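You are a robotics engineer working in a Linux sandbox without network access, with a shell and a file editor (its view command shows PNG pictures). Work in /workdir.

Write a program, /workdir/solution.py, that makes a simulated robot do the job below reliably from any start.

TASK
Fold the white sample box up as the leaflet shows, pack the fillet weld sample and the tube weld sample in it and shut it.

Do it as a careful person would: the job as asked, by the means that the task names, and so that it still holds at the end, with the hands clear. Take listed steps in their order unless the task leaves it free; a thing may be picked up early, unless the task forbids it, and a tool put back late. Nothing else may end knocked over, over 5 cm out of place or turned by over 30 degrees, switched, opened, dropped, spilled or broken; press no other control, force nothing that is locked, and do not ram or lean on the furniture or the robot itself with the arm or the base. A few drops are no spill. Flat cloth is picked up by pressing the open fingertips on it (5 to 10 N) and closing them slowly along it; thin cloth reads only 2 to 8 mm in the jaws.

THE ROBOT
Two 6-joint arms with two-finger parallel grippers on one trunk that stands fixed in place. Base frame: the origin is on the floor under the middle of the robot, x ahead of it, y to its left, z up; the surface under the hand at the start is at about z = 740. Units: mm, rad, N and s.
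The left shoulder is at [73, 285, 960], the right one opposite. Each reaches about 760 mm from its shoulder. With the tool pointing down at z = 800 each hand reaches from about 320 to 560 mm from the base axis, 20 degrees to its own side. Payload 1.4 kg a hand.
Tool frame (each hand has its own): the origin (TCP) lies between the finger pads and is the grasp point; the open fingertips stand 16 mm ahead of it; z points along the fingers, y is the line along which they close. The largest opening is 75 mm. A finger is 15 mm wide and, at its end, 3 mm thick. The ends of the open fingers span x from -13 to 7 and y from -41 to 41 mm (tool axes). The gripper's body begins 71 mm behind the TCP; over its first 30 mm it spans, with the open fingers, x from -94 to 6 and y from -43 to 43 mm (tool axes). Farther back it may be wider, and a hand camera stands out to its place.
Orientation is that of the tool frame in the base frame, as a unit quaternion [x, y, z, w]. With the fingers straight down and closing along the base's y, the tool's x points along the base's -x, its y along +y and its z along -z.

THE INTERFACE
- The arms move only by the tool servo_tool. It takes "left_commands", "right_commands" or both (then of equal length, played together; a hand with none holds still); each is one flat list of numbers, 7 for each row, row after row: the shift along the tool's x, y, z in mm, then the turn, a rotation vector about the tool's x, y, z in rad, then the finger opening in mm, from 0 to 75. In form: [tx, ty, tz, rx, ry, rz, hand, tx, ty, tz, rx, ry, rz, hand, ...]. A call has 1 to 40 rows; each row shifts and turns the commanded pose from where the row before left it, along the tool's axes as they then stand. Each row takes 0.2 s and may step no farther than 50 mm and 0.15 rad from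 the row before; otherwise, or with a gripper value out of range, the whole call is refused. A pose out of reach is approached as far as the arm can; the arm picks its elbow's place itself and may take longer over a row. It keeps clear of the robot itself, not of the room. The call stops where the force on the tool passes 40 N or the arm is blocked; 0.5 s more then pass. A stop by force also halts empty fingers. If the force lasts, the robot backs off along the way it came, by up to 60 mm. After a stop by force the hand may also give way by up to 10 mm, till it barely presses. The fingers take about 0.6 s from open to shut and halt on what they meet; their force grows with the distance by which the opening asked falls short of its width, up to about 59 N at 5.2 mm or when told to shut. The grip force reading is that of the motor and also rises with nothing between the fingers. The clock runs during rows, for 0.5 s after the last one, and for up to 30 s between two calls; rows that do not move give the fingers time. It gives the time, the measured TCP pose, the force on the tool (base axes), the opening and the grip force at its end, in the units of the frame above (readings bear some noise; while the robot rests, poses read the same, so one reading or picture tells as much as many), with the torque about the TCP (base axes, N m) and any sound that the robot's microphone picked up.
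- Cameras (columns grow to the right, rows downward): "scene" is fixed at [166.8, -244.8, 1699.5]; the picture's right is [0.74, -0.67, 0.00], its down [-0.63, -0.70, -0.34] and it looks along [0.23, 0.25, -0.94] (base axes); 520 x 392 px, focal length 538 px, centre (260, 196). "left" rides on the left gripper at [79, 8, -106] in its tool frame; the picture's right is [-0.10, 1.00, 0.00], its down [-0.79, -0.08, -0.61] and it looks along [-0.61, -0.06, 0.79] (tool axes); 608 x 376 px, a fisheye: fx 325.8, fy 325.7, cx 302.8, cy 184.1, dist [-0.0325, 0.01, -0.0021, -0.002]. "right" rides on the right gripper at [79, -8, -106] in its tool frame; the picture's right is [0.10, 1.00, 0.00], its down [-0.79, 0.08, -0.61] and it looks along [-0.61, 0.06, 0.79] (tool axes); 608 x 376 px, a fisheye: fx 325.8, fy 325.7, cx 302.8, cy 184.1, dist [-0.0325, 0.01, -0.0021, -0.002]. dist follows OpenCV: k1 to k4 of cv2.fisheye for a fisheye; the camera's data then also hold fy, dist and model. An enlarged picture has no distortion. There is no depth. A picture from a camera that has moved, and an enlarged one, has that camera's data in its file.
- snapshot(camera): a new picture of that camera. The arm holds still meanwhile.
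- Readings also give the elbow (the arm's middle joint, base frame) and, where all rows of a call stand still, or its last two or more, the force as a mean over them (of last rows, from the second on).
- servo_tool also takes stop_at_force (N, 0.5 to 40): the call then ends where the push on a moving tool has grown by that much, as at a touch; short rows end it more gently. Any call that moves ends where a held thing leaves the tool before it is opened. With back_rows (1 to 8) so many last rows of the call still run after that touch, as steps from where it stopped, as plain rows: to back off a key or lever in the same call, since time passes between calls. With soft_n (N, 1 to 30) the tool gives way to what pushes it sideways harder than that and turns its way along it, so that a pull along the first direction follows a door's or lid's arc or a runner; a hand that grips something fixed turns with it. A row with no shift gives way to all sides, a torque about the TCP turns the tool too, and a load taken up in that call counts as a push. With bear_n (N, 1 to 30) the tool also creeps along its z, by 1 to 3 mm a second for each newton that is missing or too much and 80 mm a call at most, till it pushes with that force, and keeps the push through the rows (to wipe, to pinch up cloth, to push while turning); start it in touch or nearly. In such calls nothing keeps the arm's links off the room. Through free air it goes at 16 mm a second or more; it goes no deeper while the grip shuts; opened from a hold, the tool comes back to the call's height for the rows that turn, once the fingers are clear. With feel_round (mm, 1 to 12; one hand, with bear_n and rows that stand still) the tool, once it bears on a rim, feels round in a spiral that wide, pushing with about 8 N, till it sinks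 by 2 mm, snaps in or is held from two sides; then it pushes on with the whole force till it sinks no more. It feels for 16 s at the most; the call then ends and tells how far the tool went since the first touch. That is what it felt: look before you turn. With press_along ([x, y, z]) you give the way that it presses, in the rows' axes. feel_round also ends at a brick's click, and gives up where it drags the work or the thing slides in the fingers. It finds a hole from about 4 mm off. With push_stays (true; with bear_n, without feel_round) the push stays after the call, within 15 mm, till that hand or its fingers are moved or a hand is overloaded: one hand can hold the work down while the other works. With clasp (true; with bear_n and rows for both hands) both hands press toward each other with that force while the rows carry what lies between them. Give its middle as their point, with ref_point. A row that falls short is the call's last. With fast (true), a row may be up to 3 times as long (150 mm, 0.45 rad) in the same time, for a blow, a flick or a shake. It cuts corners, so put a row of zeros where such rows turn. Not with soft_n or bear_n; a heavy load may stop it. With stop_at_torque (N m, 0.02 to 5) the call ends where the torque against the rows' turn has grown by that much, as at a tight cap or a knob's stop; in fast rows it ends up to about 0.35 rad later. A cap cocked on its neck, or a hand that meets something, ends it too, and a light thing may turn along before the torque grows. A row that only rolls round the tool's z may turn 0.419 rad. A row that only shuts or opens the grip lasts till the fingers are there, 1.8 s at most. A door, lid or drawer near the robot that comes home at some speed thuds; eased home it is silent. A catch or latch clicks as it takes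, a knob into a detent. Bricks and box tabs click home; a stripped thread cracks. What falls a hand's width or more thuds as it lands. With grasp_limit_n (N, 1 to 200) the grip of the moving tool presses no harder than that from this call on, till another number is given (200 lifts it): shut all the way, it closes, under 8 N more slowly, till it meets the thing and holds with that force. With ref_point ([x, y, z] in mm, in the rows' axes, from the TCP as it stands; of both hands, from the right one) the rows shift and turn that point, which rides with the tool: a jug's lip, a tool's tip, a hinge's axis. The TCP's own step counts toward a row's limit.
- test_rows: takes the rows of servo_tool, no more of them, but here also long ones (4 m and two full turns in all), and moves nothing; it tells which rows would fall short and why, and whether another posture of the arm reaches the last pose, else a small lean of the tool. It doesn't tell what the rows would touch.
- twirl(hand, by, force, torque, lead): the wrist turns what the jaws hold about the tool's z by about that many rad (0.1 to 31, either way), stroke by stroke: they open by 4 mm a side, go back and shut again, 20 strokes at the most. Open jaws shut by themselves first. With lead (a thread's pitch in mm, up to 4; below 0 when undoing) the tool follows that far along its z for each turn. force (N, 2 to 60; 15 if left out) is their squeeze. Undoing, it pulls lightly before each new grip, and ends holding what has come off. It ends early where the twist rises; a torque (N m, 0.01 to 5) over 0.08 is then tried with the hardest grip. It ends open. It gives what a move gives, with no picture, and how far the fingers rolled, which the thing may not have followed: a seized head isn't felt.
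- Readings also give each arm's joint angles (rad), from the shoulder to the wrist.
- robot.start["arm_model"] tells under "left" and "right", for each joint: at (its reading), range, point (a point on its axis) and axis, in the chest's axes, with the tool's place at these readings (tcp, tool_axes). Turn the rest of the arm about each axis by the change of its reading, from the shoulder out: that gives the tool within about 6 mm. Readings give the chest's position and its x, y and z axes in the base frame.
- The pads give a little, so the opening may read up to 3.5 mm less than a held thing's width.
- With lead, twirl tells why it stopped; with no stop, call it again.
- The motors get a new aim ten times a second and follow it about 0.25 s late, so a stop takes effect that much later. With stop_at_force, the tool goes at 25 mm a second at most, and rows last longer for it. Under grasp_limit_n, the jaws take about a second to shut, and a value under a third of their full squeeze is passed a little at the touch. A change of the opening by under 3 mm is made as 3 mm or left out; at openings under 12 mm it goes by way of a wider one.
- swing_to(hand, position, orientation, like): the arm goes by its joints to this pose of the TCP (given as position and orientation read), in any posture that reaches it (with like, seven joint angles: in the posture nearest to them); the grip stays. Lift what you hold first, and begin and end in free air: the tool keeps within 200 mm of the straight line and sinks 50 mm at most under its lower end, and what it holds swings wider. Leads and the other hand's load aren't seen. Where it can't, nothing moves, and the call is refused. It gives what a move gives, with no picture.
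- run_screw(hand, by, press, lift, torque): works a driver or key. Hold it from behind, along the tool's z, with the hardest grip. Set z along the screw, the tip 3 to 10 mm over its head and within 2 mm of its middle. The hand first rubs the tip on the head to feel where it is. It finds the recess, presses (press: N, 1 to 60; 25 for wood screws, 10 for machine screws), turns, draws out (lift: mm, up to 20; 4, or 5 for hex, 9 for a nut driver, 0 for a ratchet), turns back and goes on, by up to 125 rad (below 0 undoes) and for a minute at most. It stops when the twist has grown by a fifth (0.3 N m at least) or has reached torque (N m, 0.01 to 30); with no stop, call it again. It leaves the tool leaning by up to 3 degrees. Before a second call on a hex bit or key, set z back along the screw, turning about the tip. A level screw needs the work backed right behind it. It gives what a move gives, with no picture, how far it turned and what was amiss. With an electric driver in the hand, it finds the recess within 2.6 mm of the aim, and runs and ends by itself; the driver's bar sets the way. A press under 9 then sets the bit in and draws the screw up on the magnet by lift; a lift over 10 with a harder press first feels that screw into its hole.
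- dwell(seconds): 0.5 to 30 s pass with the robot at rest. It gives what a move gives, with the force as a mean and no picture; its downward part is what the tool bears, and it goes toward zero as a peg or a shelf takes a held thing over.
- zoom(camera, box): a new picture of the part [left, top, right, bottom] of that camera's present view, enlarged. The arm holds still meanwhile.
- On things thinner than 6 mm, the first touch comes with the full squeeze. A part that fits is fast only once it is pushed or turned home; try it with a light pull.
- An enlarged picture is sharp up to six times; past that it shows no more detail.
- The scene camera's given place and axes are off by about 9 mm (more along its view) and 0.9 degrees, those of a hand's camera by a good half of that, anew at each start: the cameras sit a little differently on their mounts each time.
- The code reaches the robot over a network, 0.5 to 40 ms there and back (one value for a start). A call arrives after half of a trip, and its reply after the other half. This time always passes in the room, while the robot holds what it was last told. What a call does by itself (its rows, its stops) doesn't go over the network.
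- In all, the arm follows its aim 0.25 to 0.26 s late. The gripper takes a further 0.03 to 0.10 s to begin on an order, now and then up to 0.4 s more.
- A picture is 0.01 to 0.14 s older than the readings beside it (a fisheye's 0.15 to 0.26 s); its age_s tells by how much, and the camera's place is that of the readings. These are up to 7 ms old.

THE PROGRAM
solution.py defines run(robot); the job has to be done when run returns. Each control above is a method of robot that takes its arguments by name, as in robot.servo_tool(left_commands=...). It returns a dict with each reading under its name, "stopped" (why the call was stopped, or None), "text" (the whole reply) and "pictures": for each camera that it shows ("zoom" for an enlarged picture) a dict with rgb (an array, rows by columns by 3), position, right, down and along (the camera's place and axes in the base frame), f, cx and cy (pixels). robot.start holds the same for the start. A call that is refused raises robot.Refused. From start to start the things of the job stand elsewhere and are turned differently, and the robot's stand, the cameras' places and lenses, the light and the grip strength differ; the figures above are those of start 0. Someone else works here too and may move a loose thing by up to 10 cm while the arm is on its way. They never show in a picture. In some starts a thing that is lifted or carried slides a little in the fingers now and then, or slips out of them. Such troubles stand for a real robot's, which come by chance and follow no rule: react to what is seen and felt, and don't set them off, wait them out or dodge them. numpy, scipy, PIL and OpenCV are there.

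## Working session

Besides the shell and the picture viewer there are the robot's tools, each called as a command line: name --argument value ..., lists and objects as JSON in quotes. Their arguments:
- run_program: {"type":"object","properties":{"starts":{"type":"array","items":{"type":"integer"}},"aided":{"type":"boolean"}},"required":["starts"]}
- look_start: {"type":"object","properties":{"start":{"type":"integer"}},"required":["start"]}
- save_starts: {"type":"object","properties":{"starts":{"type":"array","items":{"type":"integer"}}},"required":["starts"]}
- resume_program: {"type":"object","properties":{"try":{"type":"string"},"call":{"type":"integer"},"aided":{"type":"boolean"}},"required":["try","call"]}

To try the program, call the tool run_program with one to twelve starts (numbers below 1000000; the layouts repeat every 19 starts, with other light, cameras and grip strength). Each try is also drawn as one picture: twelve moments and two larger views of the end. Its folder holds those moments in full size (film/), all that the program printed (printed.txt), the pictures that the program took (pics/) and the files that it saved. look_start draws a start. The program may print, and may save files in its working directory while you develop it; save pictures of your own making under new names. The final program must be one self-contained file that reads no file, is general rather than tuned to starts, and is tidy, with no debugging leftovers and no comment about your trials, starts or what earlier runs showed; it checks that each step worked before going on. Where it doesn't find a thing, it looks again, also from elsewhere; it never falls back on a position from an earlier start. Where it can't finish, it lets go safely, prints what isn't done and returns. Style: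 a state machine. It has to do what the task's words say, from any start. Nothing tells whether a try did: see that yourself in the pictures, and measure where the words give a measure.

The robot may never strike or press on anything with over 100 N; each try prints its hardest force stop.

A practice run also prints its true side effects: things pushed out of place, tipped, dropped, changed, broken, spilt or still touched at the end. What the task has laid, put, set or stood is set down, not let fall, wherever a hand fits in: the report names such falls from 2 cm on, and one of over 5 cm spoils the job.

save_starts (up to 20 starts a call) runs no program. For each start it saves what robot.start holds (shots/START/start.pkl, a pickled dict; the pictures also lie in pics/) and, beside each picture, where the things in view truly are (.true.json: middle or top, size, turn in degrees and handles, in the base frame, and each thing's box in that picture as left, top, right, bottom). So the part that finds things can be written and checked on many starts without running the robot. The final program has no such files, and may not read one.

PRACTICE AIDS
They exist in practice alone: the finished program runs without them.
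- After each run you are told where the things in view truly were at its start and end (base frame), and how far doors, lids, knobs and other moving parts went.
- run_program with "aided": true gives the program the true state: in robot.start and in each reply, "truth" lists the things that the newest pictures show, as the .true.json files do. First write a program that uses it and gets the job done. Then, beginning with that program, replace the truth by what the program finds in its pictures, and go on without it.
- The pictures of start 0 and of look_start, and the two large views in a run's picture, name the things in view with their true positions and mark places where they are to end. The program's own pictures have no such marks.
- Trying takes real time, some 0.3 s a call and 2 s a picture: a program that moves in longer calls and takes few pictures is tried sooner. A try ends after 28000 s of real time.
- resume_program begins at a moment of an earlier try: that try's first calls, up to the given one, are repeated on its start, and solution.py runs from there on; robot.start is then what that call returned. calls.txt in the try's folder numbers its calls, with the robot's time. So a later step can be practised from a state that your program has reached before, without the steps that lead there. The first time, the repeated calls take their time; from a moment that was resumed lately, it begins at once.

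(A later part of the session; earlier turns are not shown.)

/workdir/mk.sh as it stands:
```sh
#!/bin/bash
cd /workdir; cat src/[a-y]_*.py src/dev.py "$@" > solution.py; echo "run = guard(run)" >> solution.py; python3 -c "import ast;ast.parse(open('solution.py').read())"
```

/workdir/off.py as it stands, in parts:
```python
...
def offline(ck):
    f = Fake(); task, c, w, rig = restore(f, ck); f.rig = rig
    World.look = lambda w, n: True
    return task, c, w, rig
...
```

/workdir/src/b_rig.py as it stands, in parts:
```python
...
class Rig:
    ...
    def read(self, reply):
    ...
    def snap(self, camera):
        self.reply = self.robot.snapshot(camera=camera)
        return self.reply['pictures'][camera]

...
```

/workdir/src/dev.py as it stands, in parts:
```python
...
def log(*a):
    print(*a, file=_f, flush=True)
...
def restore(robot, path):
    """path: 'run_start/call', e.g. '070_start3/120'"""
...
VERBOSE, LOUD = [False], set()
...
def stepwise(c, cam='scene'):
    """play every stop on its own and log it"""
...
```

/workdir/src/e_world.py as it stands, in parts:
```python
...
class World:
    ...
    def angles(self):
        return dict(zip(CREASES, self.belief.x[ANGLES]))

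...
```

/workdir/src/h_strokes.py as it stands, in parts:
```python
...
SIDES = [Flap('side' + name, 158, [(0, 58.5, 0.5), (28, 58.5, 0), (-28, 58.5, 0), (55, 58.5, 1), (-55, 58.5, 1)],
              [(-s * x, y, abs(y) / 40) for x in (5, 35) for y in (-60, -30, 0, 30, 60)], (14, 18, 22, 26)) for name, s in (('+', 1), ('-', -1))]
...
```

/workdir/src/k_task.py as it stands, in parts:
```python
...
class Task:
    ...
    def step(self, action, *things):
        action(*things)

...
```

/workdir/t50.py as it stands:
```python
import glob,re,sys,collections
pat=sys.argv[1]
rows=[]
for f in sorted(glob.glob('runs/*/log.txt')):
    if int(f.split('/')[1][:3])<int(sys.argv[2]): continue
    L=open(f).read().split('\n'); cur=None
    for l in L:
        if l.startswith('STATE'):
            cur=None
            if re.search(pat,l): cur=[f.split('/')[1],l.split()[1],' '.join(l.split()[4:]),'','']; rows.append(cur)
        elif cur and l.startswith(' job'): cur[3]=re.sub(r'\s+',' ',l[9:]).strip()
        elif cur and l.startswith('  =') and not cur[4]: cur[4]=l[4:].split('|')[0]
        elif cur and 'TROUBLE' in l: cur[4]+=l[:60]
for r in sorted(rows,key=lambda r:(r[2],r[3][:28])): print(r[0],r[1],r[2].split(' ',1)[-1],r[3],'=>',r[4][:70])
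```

View /workdir/tmp/a.png

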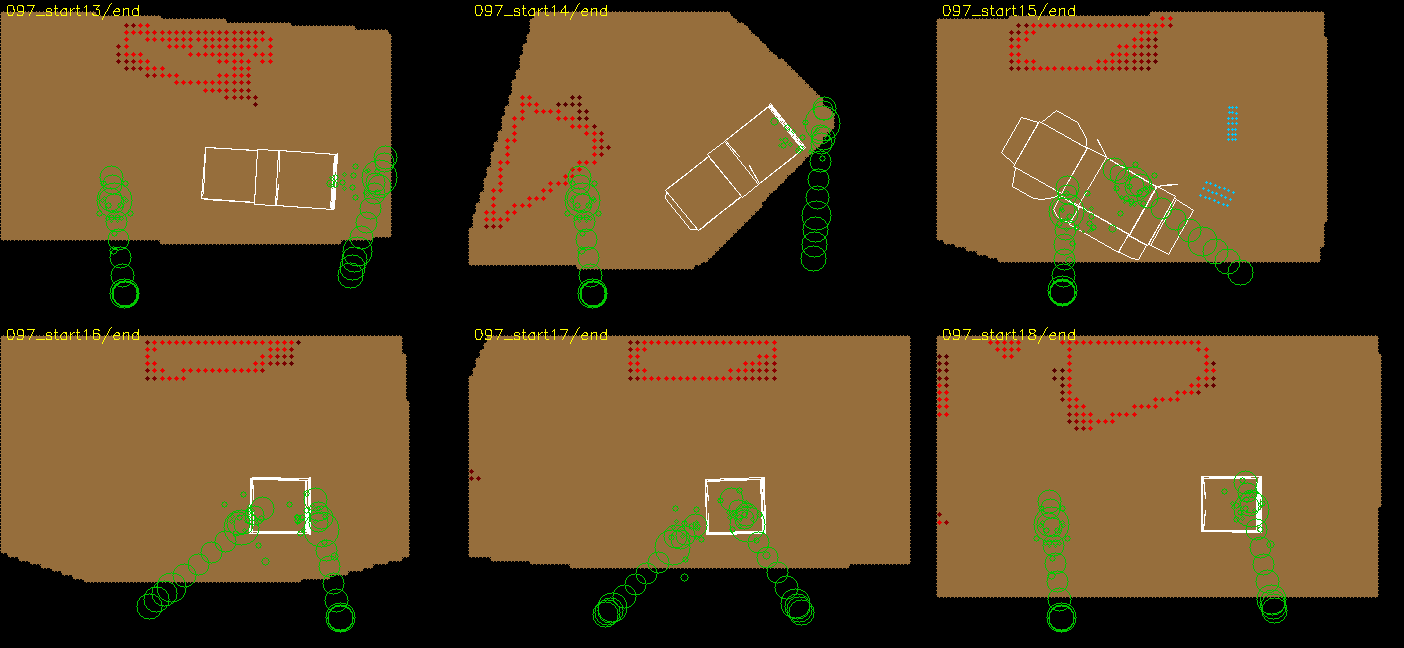

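View /workdir/tmp/b.png

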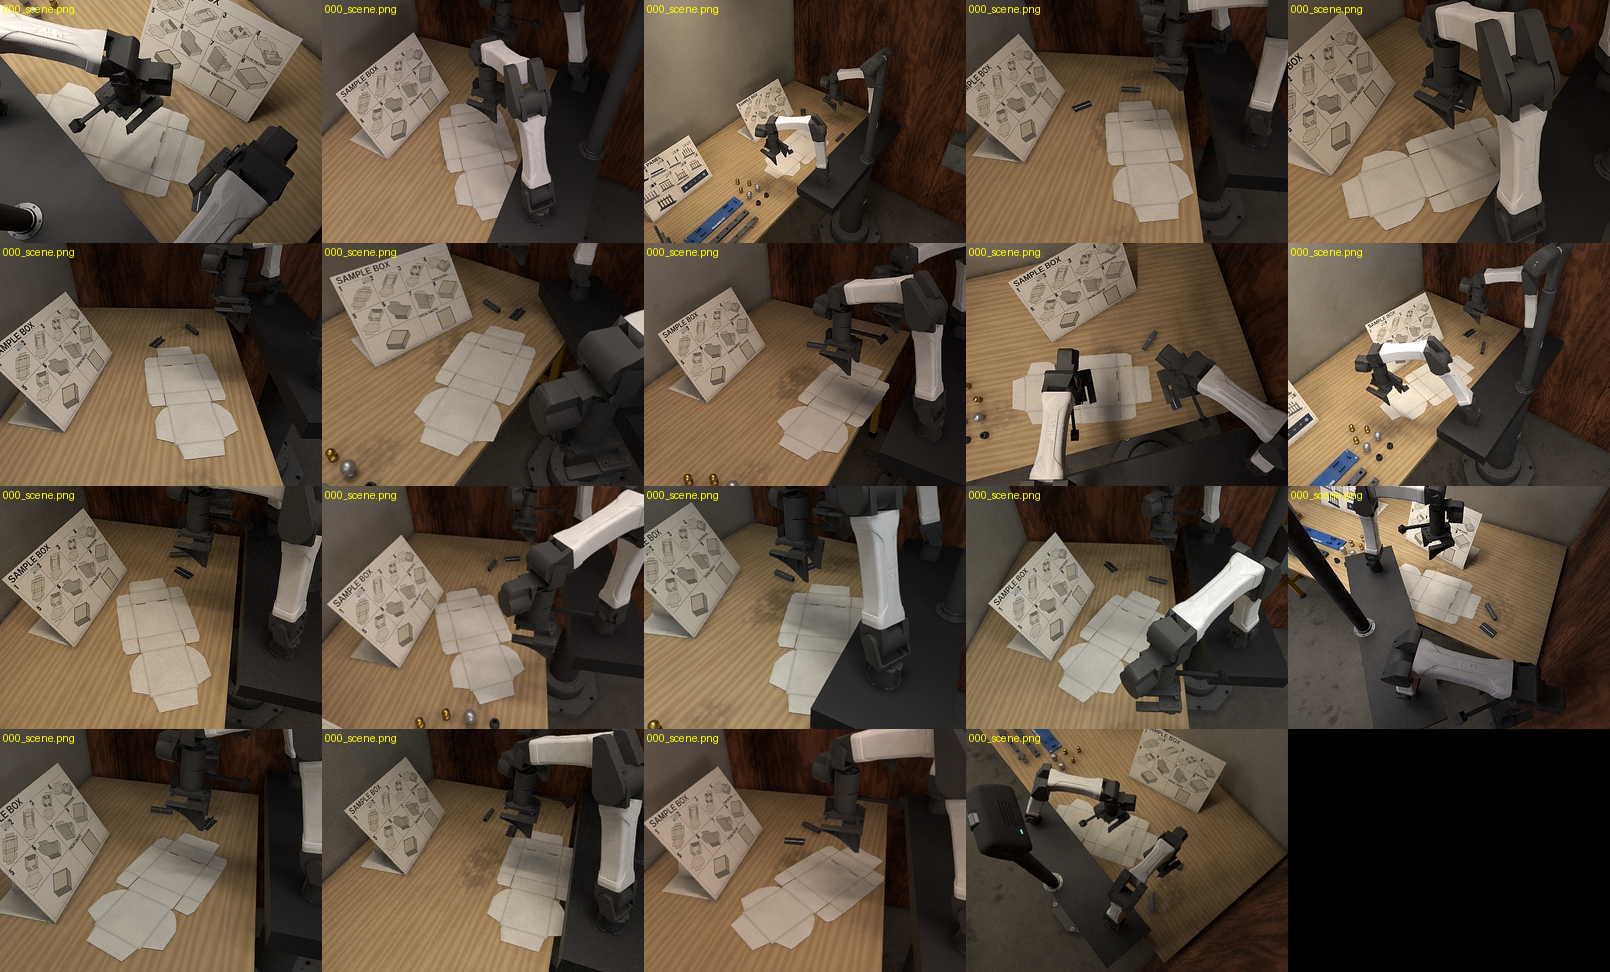

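```bash
cd /workdir && grep -n "def half_planes" -A12 src/*.py | cut -c1-200; grep -n "def depth_inside" -A4 src/*.py | cut -c1-200; grep -n "^ROOT\|^SIDE\|^WRIST\|^PLATFORM" src/*.py | cut -c1-200; sed -n 95,145p src/e_world.py
cat > exp21.py <<'E'


def run(robot):
    task, c, w, rig = restore(robot, '097_start15/158')
    LOUD.add('fold_side'); stepwise(c, 'left')
    task.step(task.fold_side, SIDES[1])
    rig.snap('scene'); log(angles(rig.reply, True))
E
./mk.sh exp21.py
```

```text
src/d_fit.py:18:def half_planes(outline):
src/d_fit.py-19-    side = np.roll(outline, -1, 0) - outline
src/d_fit.py-20-    normal = np.column_stack([-side[:, 1], side[:, 0]]) / np.linalg.norm(side, axis=1)[:, None]
src/d_fit.py-21-    return normal.T, np.sum(outline * normal, 1)
src/d_fit.py-22-
src/d_fit.py-23-
src/d_fit.py-24-OUTLINES = [anticlockwise(PANELS[n][3]) for n in NAMES]
src/d_fit.py-25-BOUNDS = [half_planes(outline) for outline in OUTLINES]
src/d_fit.py-26-
src/d_fit.py-27-
src/d_fit.py-28-def depth_inside(bounds, xy):
src/d_fit.py-29-    """How far points lie inside a convex outline (below zero: outside)."""
src/d_fit.py-30-    return (xy @ bounds[0] - bounds[1]).min(-1)
src/d_fit.py:28:def depth_inside(bounds, xy):
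src/d_fit.py-29-    """How far points lie inside a convex outline (below zero: outside)."""
src/d_fit.py-30-    return (xy @ bounds[0] - bounds[1]).min(-1)
src/d_fit.py-31-
src/d_fit.py-32-
src/a_base.py:83:SIDE = {'left': 1.0, 'right': -1.0}
src/a_base.py:86:ROOT = np.array([60.0, 300.0, 960.0])
src/c_model.py:19:SIDE_SHAPE = [(76.5, -78.2), (135.0, -78.2), (135.0, 78.2), (76.5, 78.2)]
src/d_fit.py:7:PLATFORM = np.array([[-100.0, -450.0, 823.0], [164.0, 450.0, 865.0]])
src/f_plan.py:7:WRIST_BALLS = np.array([(73, 0, 0, 36), (53, 0, -43, 30), (8, 0, -64, 50)], float)
src/h_strokes.py:176:SIDES = [Flap('side' + name, 158, [(0, 58.5, 0.5), (28, 58.5, 0), (-28, 58.5, 0), (55, 58.5, 1), (-55, 58.5, 1)],
        self.unproven = collections.Counter()  # How many more pictures have to bear a crease's angle out.
        self.loose, self.packed = [], []  # Samples, in the base frame and in the box frame.
        self.gaping = False  # The samples were seen in a box whose outline looks shut.

    @property
    def box(self):
        return box_pose(self.belief.x)

    @property
    def angles(self):
        return dict(zip(CREASES, self.belief.x[ANGLES]))

    @property
    def unclear(self):
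        return [crease for crease in CREASES if self.doubt(crease) > 2.5]

    @property
    def clutter(self):
        return np.vstack([self.table.obstacles] + [thing.points() for thing in self.loose])

    def in_box(self, thing):
        return np.abs(apply(inv(self.box), thing.T[:3, 3])[:2]).max() < 70

    def doubt(self, crease):
        return math.sqrt(self.belief.P.diagonal()[3 + CREASES.index(crease)])

    def expect(self, crease, value, sigma):
        self.belief.loosen(3 + CREASES.index(crease), sigma, value)
        self.unproven[crease] = 3 * (sigma >= 2)

    def bent(self, crease, sigma):
        self.expect(crease, None, sigma)

    def nudged(self, mm, degrees):
        self.belief.nudge(mm, degrees)

    def slide_cost(self, places):
        """What it costs to slide the box to these places close by other things; infinite where it would meet one or leave the table."""
        home, frames = self.belief.x[BOX], panel_poses(self.angles)
        outline = np.vstack([apply(frames[NAMES[k]], [*p, 0.0]) for k, p in zip(EDGE_PANEL[::4], EDGE_PLACE[::4])])
        way = home + np.linspace(0, 1, 6)[:, None, None] * (places - home)
        turned = (outline[:, 0] + 1j * outline[:, 1]) * np.exp(1j * way[..., 2:])
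        points = way[..., None, :2] + np.stack([turned.real, turned.imag], -1)
        gap = np.minimum(self.table.gap(points).min(-1), self.table.gap(points[..., outline[:, 2] < 30, :], self.loose).min(-1))
        depth = self.table.depth(way)
        free = (gap.min(0) >= np.minimum(gap[0], 14)) & (depth.min(0) >= np.minimum(depth[0], 75))
        return np.where(free, np.maximum(34 - gap[1:].min(0), 0) ** 2 / 50 + np.maximum(120 - depth[-1], 0) ** 2 / 200, np.inf)

    def kept_play(self, hand, read):
        step = inv(self.last_look[hand]) @ read
        return 0.8 * math.exp(-np.linalg.norm(step[:3, 3]) / 150 - np.linalg.norm(rotvec(step[:3, :3])) / 0.6)
```

resume_program --try "runs/097_start15" --call 158 --aided true

```text
start 15: the program ran to its end; ended at 286 s after 41 calls; force stops 0; side effects: sample box is still touched; picture: runs/098_start15/film.png
truly, at the start (base frame, mm): white sample box middle [432.0, 170.0, 741.0], turned -17.0 degrees; fillet weld sample middle [362.0, -130.0, 749.0], turned -110.0 degrees; white sample box inside top [432.0, 172.0, 743.0], turned -17.0 degrees; tube weld sample middle [561.0, -171.0, 751.0], turned 179.0 degrees; white sample box left side middle [331.0, 201.0, 741.0], turned to -0.0 degrees (shut 90.0, open 0.0); white sample box left front ear middle [300.0, 98.0, 741.0], turned to -0.0 degrees (shut 90.0, open 0.0); white sample box front wall middle [400.0, 64.0, 741.0], turned to -0.0 degrees (shut 90.0, open 0.0); white sample box left back ear middle [362.0, 304.0, 741.0], turned to 0.0 degrees (shut 90.0, open 0.0); white sample box wall top middle [390.0, 33.0, 741.0], turned to -0.0 degrees (shut 90.0, open 0.0); white sample box back wall middle [464.0, 276.0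, 741.0], turned to -0.0 degrees (shut 90.0, open 0.0); white sample box inner wall middle [381.0, 3.0, 741.0], turned to -0.0 degrees (shut 90.0, open 0.0); white sample box right side middle [533.0, 139.0, 741.0], turned to -0.0 degrees (shut 90.0, open 0.0); white sample box right front ear middle [502.0, 37.0, 741.0], turned to -0.0 degrees (shut 90.0, open 0.0); white sample box right back ear middle [564.0, 242.0, 741.0], turned to 0.0 degrees (shut 90.0, open 0.0); white sample box left lid wing middle [406.0, 408.0, 741.0], turned to 0.0 degrees (shut 90.0, open 0.0); white sample box lid middle [495.0, 377.0, 741.0], turned to 0.0 degrees (shut 90.0, open 0.0)
truly, at the end (base frame, mm): white sample box middle [356.0, 150.0, 741.0], turned -29.0 degrees; fillet weld sample middle [362.0, -130.0, 749.0], turned -110.0 degrees; white sample box inside top [357.0, 152.0, 743.0], turned -29.0 degrees; tube weld sample middle [561.0, -171.0, 751.0], turned 179.0 degrees; white sample box front wall middle [302.0, 54.0, 742.0], turned to 0.0 degrees (shut 90.0, open 0.0); white sample box right side middle [424.0, 112.0, 771.0], turned to 88.5 degrees (shut 90.0, open 0.0); white sample box wall top middle [286.0, 26.0, 742.0], turned to -0.0 degrees (shut 90.0, open 0.0); white sample box left side middle [264.0, 202.0, 742.0], turned to 0.1 degrees (shut 90.0, open 0.0); white sample box right front ear middle [389.0, 15.0, 770.0], turned to -35.4 degrees (shut 90.0, open 0.0); white sample box left back ear middle [317.0, 296.0, 742.0], turned to 0.0 degrees (shut 90.0, open 0.0); white sample box left front ear middle [212.0, 108.0, 742.0], turned to 0.0 degrees (shut 90.0, open 0.0); white sample box inner wall middle [271.0, -2.0, 742.0], turned to -0.0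 degrees (shut 90.0, open 0.0); white sample box back wall middle [411.0, 247.0, 742.0], turned to 0.0 degrees (shut 90.0, open 0.0); white sample box right back ear middle [489.0, 193.0, 770.0], turned to -35.4 degrees (shut 90.0, open 0.0); white sample box left lid wing middle [382.0, 388.0, 742.0], turned to 0.0 degrees (shut 90.0, open 0.0); white sample box lid middle [462.0, 339.0, 742.0], turned to -0.0 degrees (shut 90.0, open 0.0)
truly, parts that move: white sample box left side turns from 90 (shut) to 0 (open) degrees: -0 at the start, -0 to 5.8 on the way, 0.1 at the end; white sample box left front ear turns from 90 (shut) to 0 (open) degrees: -0 at the start, -0 to -0 on the way, 0 at the end; white sample box front wall turns from 90 (shut) to 0 (open) degrees: -0 at the start, -0 to -0 on the way, 0 at the end; white sample box left back ear turns from 90 (shut) to 0 (open) degrees: 0 at the start, 0 to 0 on the way, 0 at the end; white sample box wall top turns from 90 (shut) to 0 (open) degrees: -0 at the start, -0 to -0 on the way, -0 at the end; white sample box back wall turns from 90 (shut) to 0 (open) degrees: -0 at the start, -0 to -0 on the way, 0 at the end; white sample box inner wall turns from 90 (shut) to 0 (open) degrees: -0 at the start, -0 to -0 on the way, -0 at the end; white sample box right side turns from 90 (shut) to 0 (open) degrees: -0 at the start, -0 to 160.2 on the way, 88.5 at the end
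```

```bash
cd /workdir && head -22 runs/098*/log.txt | cut -c1-150; ls runs/098*/pics | head; python3 t50.py 'side' 087 | cut -c1-210 | tail -42
```

```text
STATE 158 t0 cpu0 fold_side side-
  look 161 l 0.94/136 err [ 0 -4  0] 
 job 162 l z[  2   0 -10] x[  2 -10   0] hold [  5 -30] z[  0   0 -10] 
   sees S+=89 be+=-35 fe+=-35 box=356,151,741,-29,0
   . l [-124   35   49] off [2 0 2] push [0. 0. 0.] 
   . l [-126   34    7] off [-2 -1 -2] push [0. 0. 0.] 
   . l [-125   35    7] off [-1  0  4] push [ 0.  0. -1.] 
   . l [-124   35    7] off [0 0 4] push [ 3.  0. -1.] 
   . l [-123   35    6] off [-1  0  4] push [ 4.  0. -1.] 
   . l [-123   35    6] off [-1  0  4] push [ 4.  0. -0.] 
   . l [-123   35    6] off [-1  0  4] push [ 5.  0. -0.] 
   . l [-123   35    6] off [-1  0  4] push [5. 0. 0.] 
   . l [-124   35    6] off [-5  0  4] push [ 2.  0. -2.] 
   . l [-123   35    6] off [-5  0  4] push [ 6.  0. -2.] 
   . l [-118   34    8] off [0 0 3] push [6. 0. 0.] box=357,150,741,-29,0
   . l [-116   30   11] off [ 2 -4  4] push [6. 0. 2.] 
   . l [-116   27    9] off [ 1 -4  2] push [6. 0. 2.] 
   . l [-115   27   15] off [-1 -4  2] push [6. 0. 2.] S-=6
   . l [-75  45  37] off [35 14 11] push [6. 0. 1.] S-=0
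   . l [-94  36  32] off [16  5  6] push [ 2. -2. -3.] 
   . l [-101   33   29] off [9 2 3] push [ 1. -2. -4.] 
   . l [-110   23   34] off [-9 -8 -4] push [-1. -3. -4.] 
185_left.json
185_left.png
189_left.json
189_left.png
191_left.json
191_left.png
229_scene.json
229_scene.png
087_start11 80 side+ z[-4 -3 -9] x[ 1 -9 3] hold [-35 -30] z[ 3 -2 -10] => S+=90 be+=-18 fe+=-23 
097_start18 66 side+ z[-4 -3 -9] x[-1 9 -3] hold [-35 0] z[ 0 5 -8] => S+=91 be+=-38 fe+=-38 
087_start9 87 side-  =>  TROUBLE 102 no free way for the right hand
087_start9 102 side-  =>  TROUBLE 102 no free way for the right hand
087_start9 102 side-  =>  TROUBLE 102 no free way for the right hand
087_start9 102 side-  =>  TROUBLE 102 no free way for the right hand
087_start9 102 side-  =>  TROUBLE 102 no free way for the right hand
087_start9 102 side-  =>  TROUBLE 102 no free way for the right hand
087_start11 108 side- l z[ 2 0 -10] x[ 2 -10 0] hold [ 5 -30] z[ 0 0 -10] => S-=88 be-=-18 fe-=-22 
087_start5 81 side- l z[ 2 0 -10] x[ 2 -10 0] hold [ 5 -30] z[ 0 0 -10] => S-=88 be-=-18 fe-=-23 box=402,75,741,-29,0 
087_start8 90 side- l z[ 2 0 -10] x[ 2 -10 0] hold [ 35 -60] z[ -3 0 -10] => S-=90 be-=-23 fe-=-28 
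097_start15 105 side- l z[ 2 0 -10] x[ 2 -10 0] hold [ 5 -30] z[ 0 0 -10] =>  
097_start15 158 side- l z[ 2 0 -10] x[ 2 -10 0] hold [ 5 -30] z[ 0 0 -10] => box=356,150,741,-29,0 
097_start15 190 side- l z[ 2 0 -10] x[ 2 -10 0] hold [ 5 -30] z[ 0 0 -10] =>  
097_start15 223 side- l z[ 2 0 -10] x[ 2 -10 0] hold [ 5 -30] z[ 0 0 -10] =>  
097_start15 256 side- l z[ 2 0 -10] x[ 2 -10 0] hold [ 5 -30] z[ 0 0 -10] =>  
097_start15 288 side- l z[ 2 0 -10] x[ 2 -10 0] hold [ 5 -30] z[ 0 0 -10] =>  
098_start15 158 side- l z[ 2 0 -10] x[ 2 -10 0] hold [ 5 -30] z[ 0 0 -10] => 
097_start16 178 side- r z[ 2 0 -10] x[ -2 -10 0] hold [35 0] z[ -3 0 -10] => S-=94 be-=-43 fe-=-43 
097_start18 86 side- r z[ 2 0 -10] x[ 2 10 0] hold [5 0] z[ 0 0 -10] => S-=88 be-=-20 fe-=-16 
097_start13 81 side- z[ 2 0 -10] x[ 2 -10 0] hold [ 5 -30] z[-5 0 -8] => S-=88 be-=-17 fe-=-22 
097_start17 67 side- z[ 2 0 -10] x[ 2 -10 0] hold [ 5 -30] z[ 0 0 -10] => S-=88 be-=-18 fe-=-22 
087_start14 68 side- z[ 2 0 -10] x[ 2 10 0] hold [35 0] z[ -3 -2 -10] => S-=88 be-=-20 fe-=-16 
097_start14 70 side- z[ 2 0 -10] x[ 2 10 0] hold [35 0] z[ -3 -2 -10] => S-=88 be-=-20 fe-=-16 
097_start17 290 side+ l z[ -2 -3 -10] x[-5 -8 3] hold [-30 0] z[ 0 3 -10] => S+=89 
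097_start18 340 side+ l z[ -2 -3 -10] x[-5 8 -2] hold [-30 -40] z[ 0 0 -10] => S+=92 box=364,44,741,8,0 
087_start8 309 side+ l z[ 0 -3 -10] x[-5 -8 3] hold [-30 -40] z[ 3 -2 -10] => S+=90 
087_start14 374 side+ l z[ 0 0 -10] x[ 0 10 0] hold [-30 -40] z[ 0 0 -10] => S+=90 
097_start14 413 side+ l z[ 0 0 -10] x[ 0 10 0] hold [-30 0] z[ 0 0 -10] => S+=90 
097_start16 433 side+ l z[ 0 0 -10] x[-5 -9 0] hold [-30 -40] z[ 2 3 -10] => S+=90 box=372,159,741,-21,0 
097_start13 291 side+ l z[ 2 -3 -10] x[ 0 -10 3] hold [-30 -40] z[ 3 0 -10] => S+=90 
087_start11 290 side+ l z[ 3 0 -10] x[-5 -9 -2] hold [ 30 -40] z[ 5 0 -8] => S+=89 box=399,70,741,-30,0 
097_start13 307 side- l z[ 0 0 -10] x[-5 -9 0] hold [ 30 -40] z[ -2 3 -10] => S-=89 
097_start16 449 side- l z[ 0 0 -10] x[-5 -9 0] hold [ 30 -40] z[ -2 3 -10] => S-=92 box=372,160,741,-21,0 
097_start17 306 side- r z[ 0 0 -10] x[ 0 -10 0] hold [ 30 180] z[ 0 0 -10] => S-=89 box=369,78,742,0,0 
097_start18 356 side- r z[ 0 0 -10] x[ 0 -10 0] hold [ 30 180] z[ 0 0 -10] => S-=89 
087_start14 390 side- r z[ 0 0 -10] x[ 0 10 0] hold [30 40] z[ -2 -3 -10] => S-=89 box=311,174,741,44,0 
087_start11 306 side- r z[ 0 0 -10] x[-10 0 0] hold [-30 180] z[ 0 0 -10] => box=399,70,742,-30,0 
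088_start5 324 side- r z[ 0 0 -10] x[-10 0 0] hold [-30 180] z[ 0 0 -10] => 
087_start5 310 side- r z[ 0 0 -10] x[-9 5 0] hold [-30 180] z[ 0 0 -10] => box=380,72,742,0,0 
093_start5 310 side- r z[ 0 0 -10] x[-9 5 0] hold [-30 180] z[ 0 0 -10] => 
097_start14 429 side- r z[ 0 3 -10] x[-5 8 3] hold [ 30 180] z[ 0 0 -10] => S-=89 box=331,148,742,28,0 
```

```bash
cd /workdir && cat > exp21.py <<'E'


def run(robot):
    task, c, w, rig = restore(robot, '097_start17/67')
    LOUD.add('fold_side'); stepwise(c, 'left')
    task.step(task.fold_side, SIDES[1])
    rig.snap('scene'); log(angles(rig.reply, True))
E
./mk.sh exp21.py; python3 - <<'E'
import glob,re
for f in sorted(glob.glob('/workdir/runs/0[89]*_start*/log.txt')):
    L=open(f).read().split('\n')
    print(f[14:25],' '.join(re.sub(r'box=\S*','',m).replace(' ','') for l in L for m in re.findall(r'under: (.*?)\| rise',l))) if 'END' in ''.join(L) else 0
E
```

```text
082_start0/ S+=11 S-=11 F=-0T=2I=16B=0L=0 w+=14 w-=9 fl=14 F=90L=6
082_start1/ S+=10 S-=9 F=4T=2I=1 w+=13 w-=12 fl=8 fe+=91F=90L=3 L=12 L=11 L=12
082_start11 S+=10 S+=14 S+=15 S+=18 S+=20
082_start14 S+=8 S-=8
082_start6/ S+=10 S-=11 F=4T=2I=2 w+=13 w-=10 fl=15 fe+=91fe-=91L=3
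086_start0/ 
087_start10 
087_start11 S+=11  S-=10 F=4T=2I=2 w+=10 w-=9 fl=7 L=3
087_start14 S+=10 S-=6 F=3T=1I=1
087_start5/ S+=11 S-=10 F=4T=2I=2     
087_start8/ S+=13 S-=10 F=4T=2I=2 w+=13 w-=7 fl=10 F=90L=3 L=3
087_start9/ S+=11
097_start13 S+=8 S-=11 F=4T=2I=2 w+=14 w-=6 fl=9 fe-=91L=3
097_start14 S+=10 S-=6 F=2T=2I=2 w+=14 w-=9 fl=13
097_start15 S+=9  S-=6 S-=6 S-=4 S-=5 S-=5 S-=6
097_start16 S+=9 S+=15 S+=19 S-=10  F=4T=2I=2 w+=12 w-=5 fl=11 fe+=91fe-=91F=90L=3 L=3fl=75
097_start17 S+=11 S-=10 F=4T=2I=2 w+=14 w-=8 fl=13 fe+=91fe-=91F=90L=4 L=7fl=74
097_start18 S+=11  S-=8 F=3T=1I=1 w+=15 w-=13 fl=10 L=3
```

resume_program --try "runs/097_start17" --call 67 --aided true

```text
start 17: the program ran to its end; ended at 143 s after 50 calls; force stops 0; side effects: sample box is still touched; picture: runs/099_start17/film.png
truly, at the start (base frame, mm): white sample box middle [407.0, 29.0, 741.0], turned -34.0 degrees; fillet weld sample middle [578.0, -155.0, 749.0], turned 5.0 degrees; white sample box inside top [408.0, 31.0, 743.0], turned -34.0 degrees; tube weld sample middle [533.0, -257.0, 751.0], turned -30.0 degrees; white sample box left side middle [319.0, 88.0, 741.0], turned to -0.0 degrees (shut 90.0, open 0.0); white sample box left back ear middle [379.0, 178.0, 741.0], turned to 0.0 degrees (shut 90.0, open 0.0); white sample box left front ear middle [259.0, -1.0, 741.0], turned to -0.0 degrees (shut 90.0, open 0.0); white sample box back wall middle [469.0, 121.0, 741.0], turned to -0.0 degrees (shut 90.0, open 0.0); white sample box front wall middle [345.0, -63.0, 741.0], turned to -0.0 degrees (shut 90.0, open 0.0); white sample box wall top middle [327.0, -89.0, 741.0], turned to -0.0 degrees (shut 90.0, open 0.0); white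 sample box inner wall middle [309.0, -116.0, 741.0], turned to -0.0 degrees (shut 90.0, open 0.0); white sample box right side middle [495.0, -30.0, 741.0], turned to -0.0 degrees (shut 90.0, open 0.0); white sample box left lid wing middle [451.0, 264.0, 741.0], turned to 0.0 degrees (shut 90.0, open 0.0); white sample box right back ear middle [555.0, 60.0, 741.0], turned to 0.0 degrees (shut 90.0, open 0.0); white sample box right front ear middle [434.0, -119.0, 741.0], turned to -0.0 degrees (shut 90.0, open 0.0); white sample box lid middle [528.0, 209.0, 741.0], turned to 0.0 degrees (shut 90.0, open 0.0)
truly, at the end (base frame, mm): white sample box middle [406.0, 29.0, 741.0], turned -35.0 degrees; white sample box inside top [407.0, 31.0, 743.0], turned -35.0 degrees; white sample box front wall middle [343.0, -62.0, 742.0], turned to 0.0 degrees (shut 90.0, open 0.0); white sample box left side middle [343.0, 73.0, 771.0], turned to 88.8 degrees (shut 90.0, open 0.0); white sample box right side middle [470.0, -15.0, 771.0], turned to 87.6 degrees (shut 90.0, open 0.0); white sample box left back ear middle [396.0, 166.0, 770.0], turned to -18.0 degrees (shut 90.0, open 0.0); white sample box wall top middle [324.0, -88.0, 742.0], turned to -0.0 degrees (shut 90.0, open 0.0); white sample box left front ear middle [273.0, -7.0, 770.0], turned to -22.4 degrees (shut 90.0, open 0.0); white sample box right front ear middle [426.0, -109.0, 770.0], turned to -36.7 degrees (shut 90.0, open 0.0); white sample box inner wall middle [306.0, -114.0, 742.0], turned to -0.0 degrees (shut 90.0, open 0.0); white sample box back wall middle [469.0, 120.0, 742.0], turned to 0.0 degrees (shut 90.0, open 0.0); white sample box right back ear middle [542.0, 59.0, 770.0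], turned to -36.6 degrees (shut 90.0, open 0.0); white sample box left lid wing middle [454.0, 264.0, 742.0], turned to 0.0 degrees (shut 90.0, open 0.0); white sample box lid middle [530.0, 207.0, 742.0], turned to -0.0 degrees (shut 90.0, open 0.0); white sample box right lid wing middle [609.0, 156.0, 742.0], turned to 0.0 degrees (shut 90.0, open 0.0); white sample box lid flap middle [587.0, 290.0, 741.0], turned to 0.0 degrees (shut 90.0, open 0.0)
truly, parts that move: white sample box left side turns from 90 (shut) to 0 (open) degrees: -0 at the start, -0 to 150.8 on the way, 88.8 at the end; white sample box left back ear turns from 90 (shut) to 0 (open) degrees: 0 at the start, -35.4 to 0 on the way, -18 at the end; white sample box left front ear turns from 90 (shut) to 0 (open) degrees: -0 at the start, -44.2 to -0 on the way, -22.4 at the end; white sample box back wall turns from 90 (shut) to 0 (open) degrees: -0 at the start, -0 to -0 on the way, 0 at the end; white sample box front wall turns from 90 (shut) to 0 (open) degrees: -0 at the start, -0 to -0 on the way, 0 at the end; white sample box wall top turns from 90 (shut) to 0 (open) degrees: -0 at the start, -0 to -0 on the way, -0 at the end; white sample box inner wall turns from 90 (shut) to 0 (open) degrees: -0 at the start, -0 to -0 on the way, -0 at the end; white sample box right side turns from 90 (shut) to 0 (open) degrees: -0 at the start, -0 to 160.6 on the way, 87.6 at the end
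```

```bash
cd /workdir && head -18 runs/099*/log.txt | cut -c1-150; grep -a 'look' runs/097_start15/log.txt | head -24 | cut -c1-90; cat > t58.py <<'E'
exec(open('/workdir/off.py').read())
import pickle
for ck in sys.argv[1:]:
    task,c,w,rig=offline(ck); print(ck, w.belief.x[17:].round(3))
E
sed -n 1,94p src/e_world.py | cut -c1-190
```

```text
STATE 67 t0 cpu0 fold_side side-
  look 75 r 0.94/274 err [-1 -2  1] 
  look 80 l 0.96/136 err [ 0 -3  1] 
 job 81 l z[  2   0 -10] x[  2 -10   0] hold [  5 -30] z[  0   0 -10] 
   sees S+=88 be+=-37 fe+=-37 box=406,30,741,-35,0
   . l [-127   35   45] off [-1  0 -1] push [0. 0. 0.] 
   . l [-126   34    8] off [-1  0 -1] push [0. 0. 0.] 
   . l [-127   35    3] off [-2  1  1] push [ 0.  0. -1.] 
   . l [-126   35    4] off [0 1 1] push [ 3.  0. -1.] 
   . l [-120   36    5] off [4 1 2] push [ 4.  0. -1.] 
   . l [-120   36    3] off [-1  1  1] push [ 2.  0. -2.] 
   . l [-119   35    4] off [-1  1  1] push [ 6.  0. -2.] 
   . l [-118   36    5] off [0 2 1] push [6. 0. 0.] S-=2
   . l [-118   36    7] off [0 2 0] push [6. 0. 2.] S-=5
   . l [-117   31    8] off [0 0 1] push [6. 0. 2.] box=406,29,741,-35,0
   . l [-116   33   12] off [-1  2 -1] push [6. 0. 2.] S-=9
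   . l [-113   31   23] off [-3  0 -3] push [6. 0. 1.] S-=21
   . l [-106   31   38] off [-4  0  1] push [ 5. -0.  2.] S-=37
  look 5 s 0.98/173 err [-6  8  0] 
  look   spot  fil/tub [-3 -5] -0 | loose 1
  look 8 l 0.91/256 err [6 5 1] 
  look   spot  tub/tub [ 3 17] 1 tub/fil [ 5 23] 2 | loose 2
  look 11 l 0.94/259 err [6 4 1] 
  look   spot  fil/fil [11  5] 0 | loose 2
  look 14 l 0.94/150 err [6 4 1] 
  look   spot  tub/tub [ 7 11] 1 fil/fil [11  4] 4 | loose 2
  look 17 l 0.88/274 err [9 4 1] 
  look 18 s 0.98/196 err [9 4 1] 
  look   spot  tub/fil [-186  455] 18 | loose 2
  look 23 r 0.93/120 err [ 4 -2  0] 
  look   spot  fil/fil [4 2] 0 tub/fil [-191  150] 20 | loose 2
  look 26 r 0.94/176 err [ 0 -4  0] 
  look   spot  fil/fil [-1 -1] -1 tub/tub [-3 -3] 1 | loose 2
  look 29 r 0.91/74 err [ 0 -4  0] 
  look   spot  tub/tub [-5 -2] -0 | loose 2
  look 32 r 0.92/205 err [-1 -4  0] 
  look 33 s 0.98/164 err [-1 -4  0] 
  look 38 l 0.87/185 err [-2 -4  0] 
  look 44 l 0.79/178 err [-3 -2  0] 
  look 49 r 0.76/199 err [-3 -2  0] 
  look 54 l 0.88/162 err [-2 -3  0] 
  look 78 l 0.77/179 err [-2 -4  0] be+? 


# The filter's state: the box, its creases, the scene camera's error and, for each arm, its errors.
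BOX, ANGLES, SCENE = slice(0, 3), slice(3, 17), slice(17, 23)
ARM = {'left': 23, 'right': 51}
OFFSET, SAG, FOOT, MOUNT, PLAY = 0, 6, 10, 16, 22
ARM_SIGMA = np.array([0.02, 0.02, 0.02, 0.04, 0.03, 0.03] + [0.002, 0.002, 0.015, 0.01] + [4.0] * 3 + [0.012] * 3
                     + [3.5] * 3 + [0.006] * 3 + [0.0035, 0.003, 0.003, 0.009, 0.006, 0.006])
SCENE_SIGMA = np.array([8.0, 8.0, 12.0, 0.012, 0.012, 0.012])
TABLE_MIDDLE = np.array([420.0, 40.0])
TIP_CORNER = np.array([6.0, 38.8, 16.0])
SHOVE = (40.0, 15.0)  # mm, degrees
SOUGHT_TOGETHER = [[(crease,)] for crease in CREASES[:6]] + [[('front',), ('top', 'inner')], [('back',), ('lid',)]] + [[(crease,)] for crease in CREASES[-3:]]
SETTLE = (24, 16, 10, 7, 5, 3, 3)
SURE = 0.76  # What fits a sample's shape less well may be something else.


def skew(v):
    return np.array([[0, -v[2], v[1]], [v[2], 0, -v[0]], [-v[1], v[0], 0]])


def joint_slip(hand, q, x, play):
    """How far the joints truly stand from their readings, and the weight's torque on the four that it bends."""
    e = x[ARM[hand]:ARM[hand] + len(ARM_SIGMA)]
    T, points, axes = arm_at(hand, q)
    p = np.moveaxis(points, -2, 0)
    masses = (((p[1] + p[2]) / 2, 1.4, 1), ((p[2] + p[3]) / 2, 1.0, 2), (p[4], 0.6, 3), (p[4] + 66 * T[..., :3, 2], 0.8, 5))
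    load = np.stack([sum(-9.81e-3 * m * dot(cross(c - p[j], UP), axes[..., j, :]) for c, m, last in masses if last >= j)
                     for j in range(1, 5)], -1)
    slip = e[OFFSET:SAG] + play * e[PLAY:] + 0 * q
    slip[..., 1:5] += e[SAG:FOOT] * load
    return slip, load


def foot_error(hand, x):
    e = x[ARM[hand] + FOOT:ARM[hand] + MOUNT]
    return pose(p=e[:3]) @ turned_about(ROOT * [1, SIDE[hand], 1], e[3:])


def arm_truth(hand, read, x, play=1.0):
    """The true tool pose for a read one, and how a point riding on the tool moves with the arm's errors."""
    q = joints_for(hand, read)[0]
    slip, load = joint_slip(hand, q, x, play)
    points, axes = arm_at(hand, q)[1:]

    def jacobian(at):
        J = np.zeros((6, len(ARM_SIGMA)))
        J[:, OFFSET:SAG] = np.vstack([cross(axes, at - points).T, axes.T])
        J[:, SAG:FOOT] = J[:, 1:5] * load
        J[:, FOOT:MOUNT] = np.eye(6)
        J[:3, FOOT + 3:MOUNT] = -skew(at - points[0])
        J[:, PLAY:] = J[:, OFFSET:SAG] * play
        return J

    return foot_error(hand, x) @ arm_at(hand, q + slip)[0], jacobian


class Belief:
    """A mean and a covariance, with how well they explained the last pictures."""

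    def __init__(self, x, P):
        self.x, self.P = x.copy(), P.copy()
        self.seen, self.matched = np.zeros(len(NAMES)), np.zeros(len(NAMES))
        self.share, self.score, self.moved = 0.0, 0.0, False

    def loosen(self, index, sigma, value=None):
        """Adds doubt to one entry; with a value, starts it afresh."""
        if value is not None:
            self.x[index] = value
            self.P[index, :] = self.P[:, index] = 0
        self.P[index, index] += sigma ** 2

    def shares(self):
        """The creases whose panels should have shown well, and how much of their edges did."""
        return [(crease, self.matched[k] / self.seen[k]) for k, crease in enumerate(CREASES, 1) if self.seen[k] > 12]

    def nudge(self, mm, degrees):
        """The box may have moved by about this much."""
        for index, sigma in enumerate((mm, mm, math.radians(degrees))):
            self.loosen(index, sigma)


class World:
    """What is known of the box and of the robot's own errors, kept up from pictures."""

    def __init__(self, rig):
        self.rig = rig
        sigma = np.concatenate([[200.0, 200.0, 1.0], np.full(14, 0.3), SCENE_SIGMA, ARM_SIGMA, ARM_SIGMA])
        self.belief = Belief(np.zeros(len(sigma)), np.diag(sigma ** 2))
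        self.belief.x[:2] = TABLE_MIDDLE
        self.mount = {h: pose(aim([-0.6095, -0.0598 * SIDE[h], 0.7906], [-0.787, -0.0767 * SIDE[h], -0.6124]),
                              [79.4, 7.8 * SIDE[h], -106.3]) for h in HANDS}
        self.last_look = {h: rig.at[h].copy() for h in HANDS}
        self.table, self.views, self.tips_seen, self.found = Table(), {}, set(), False
```

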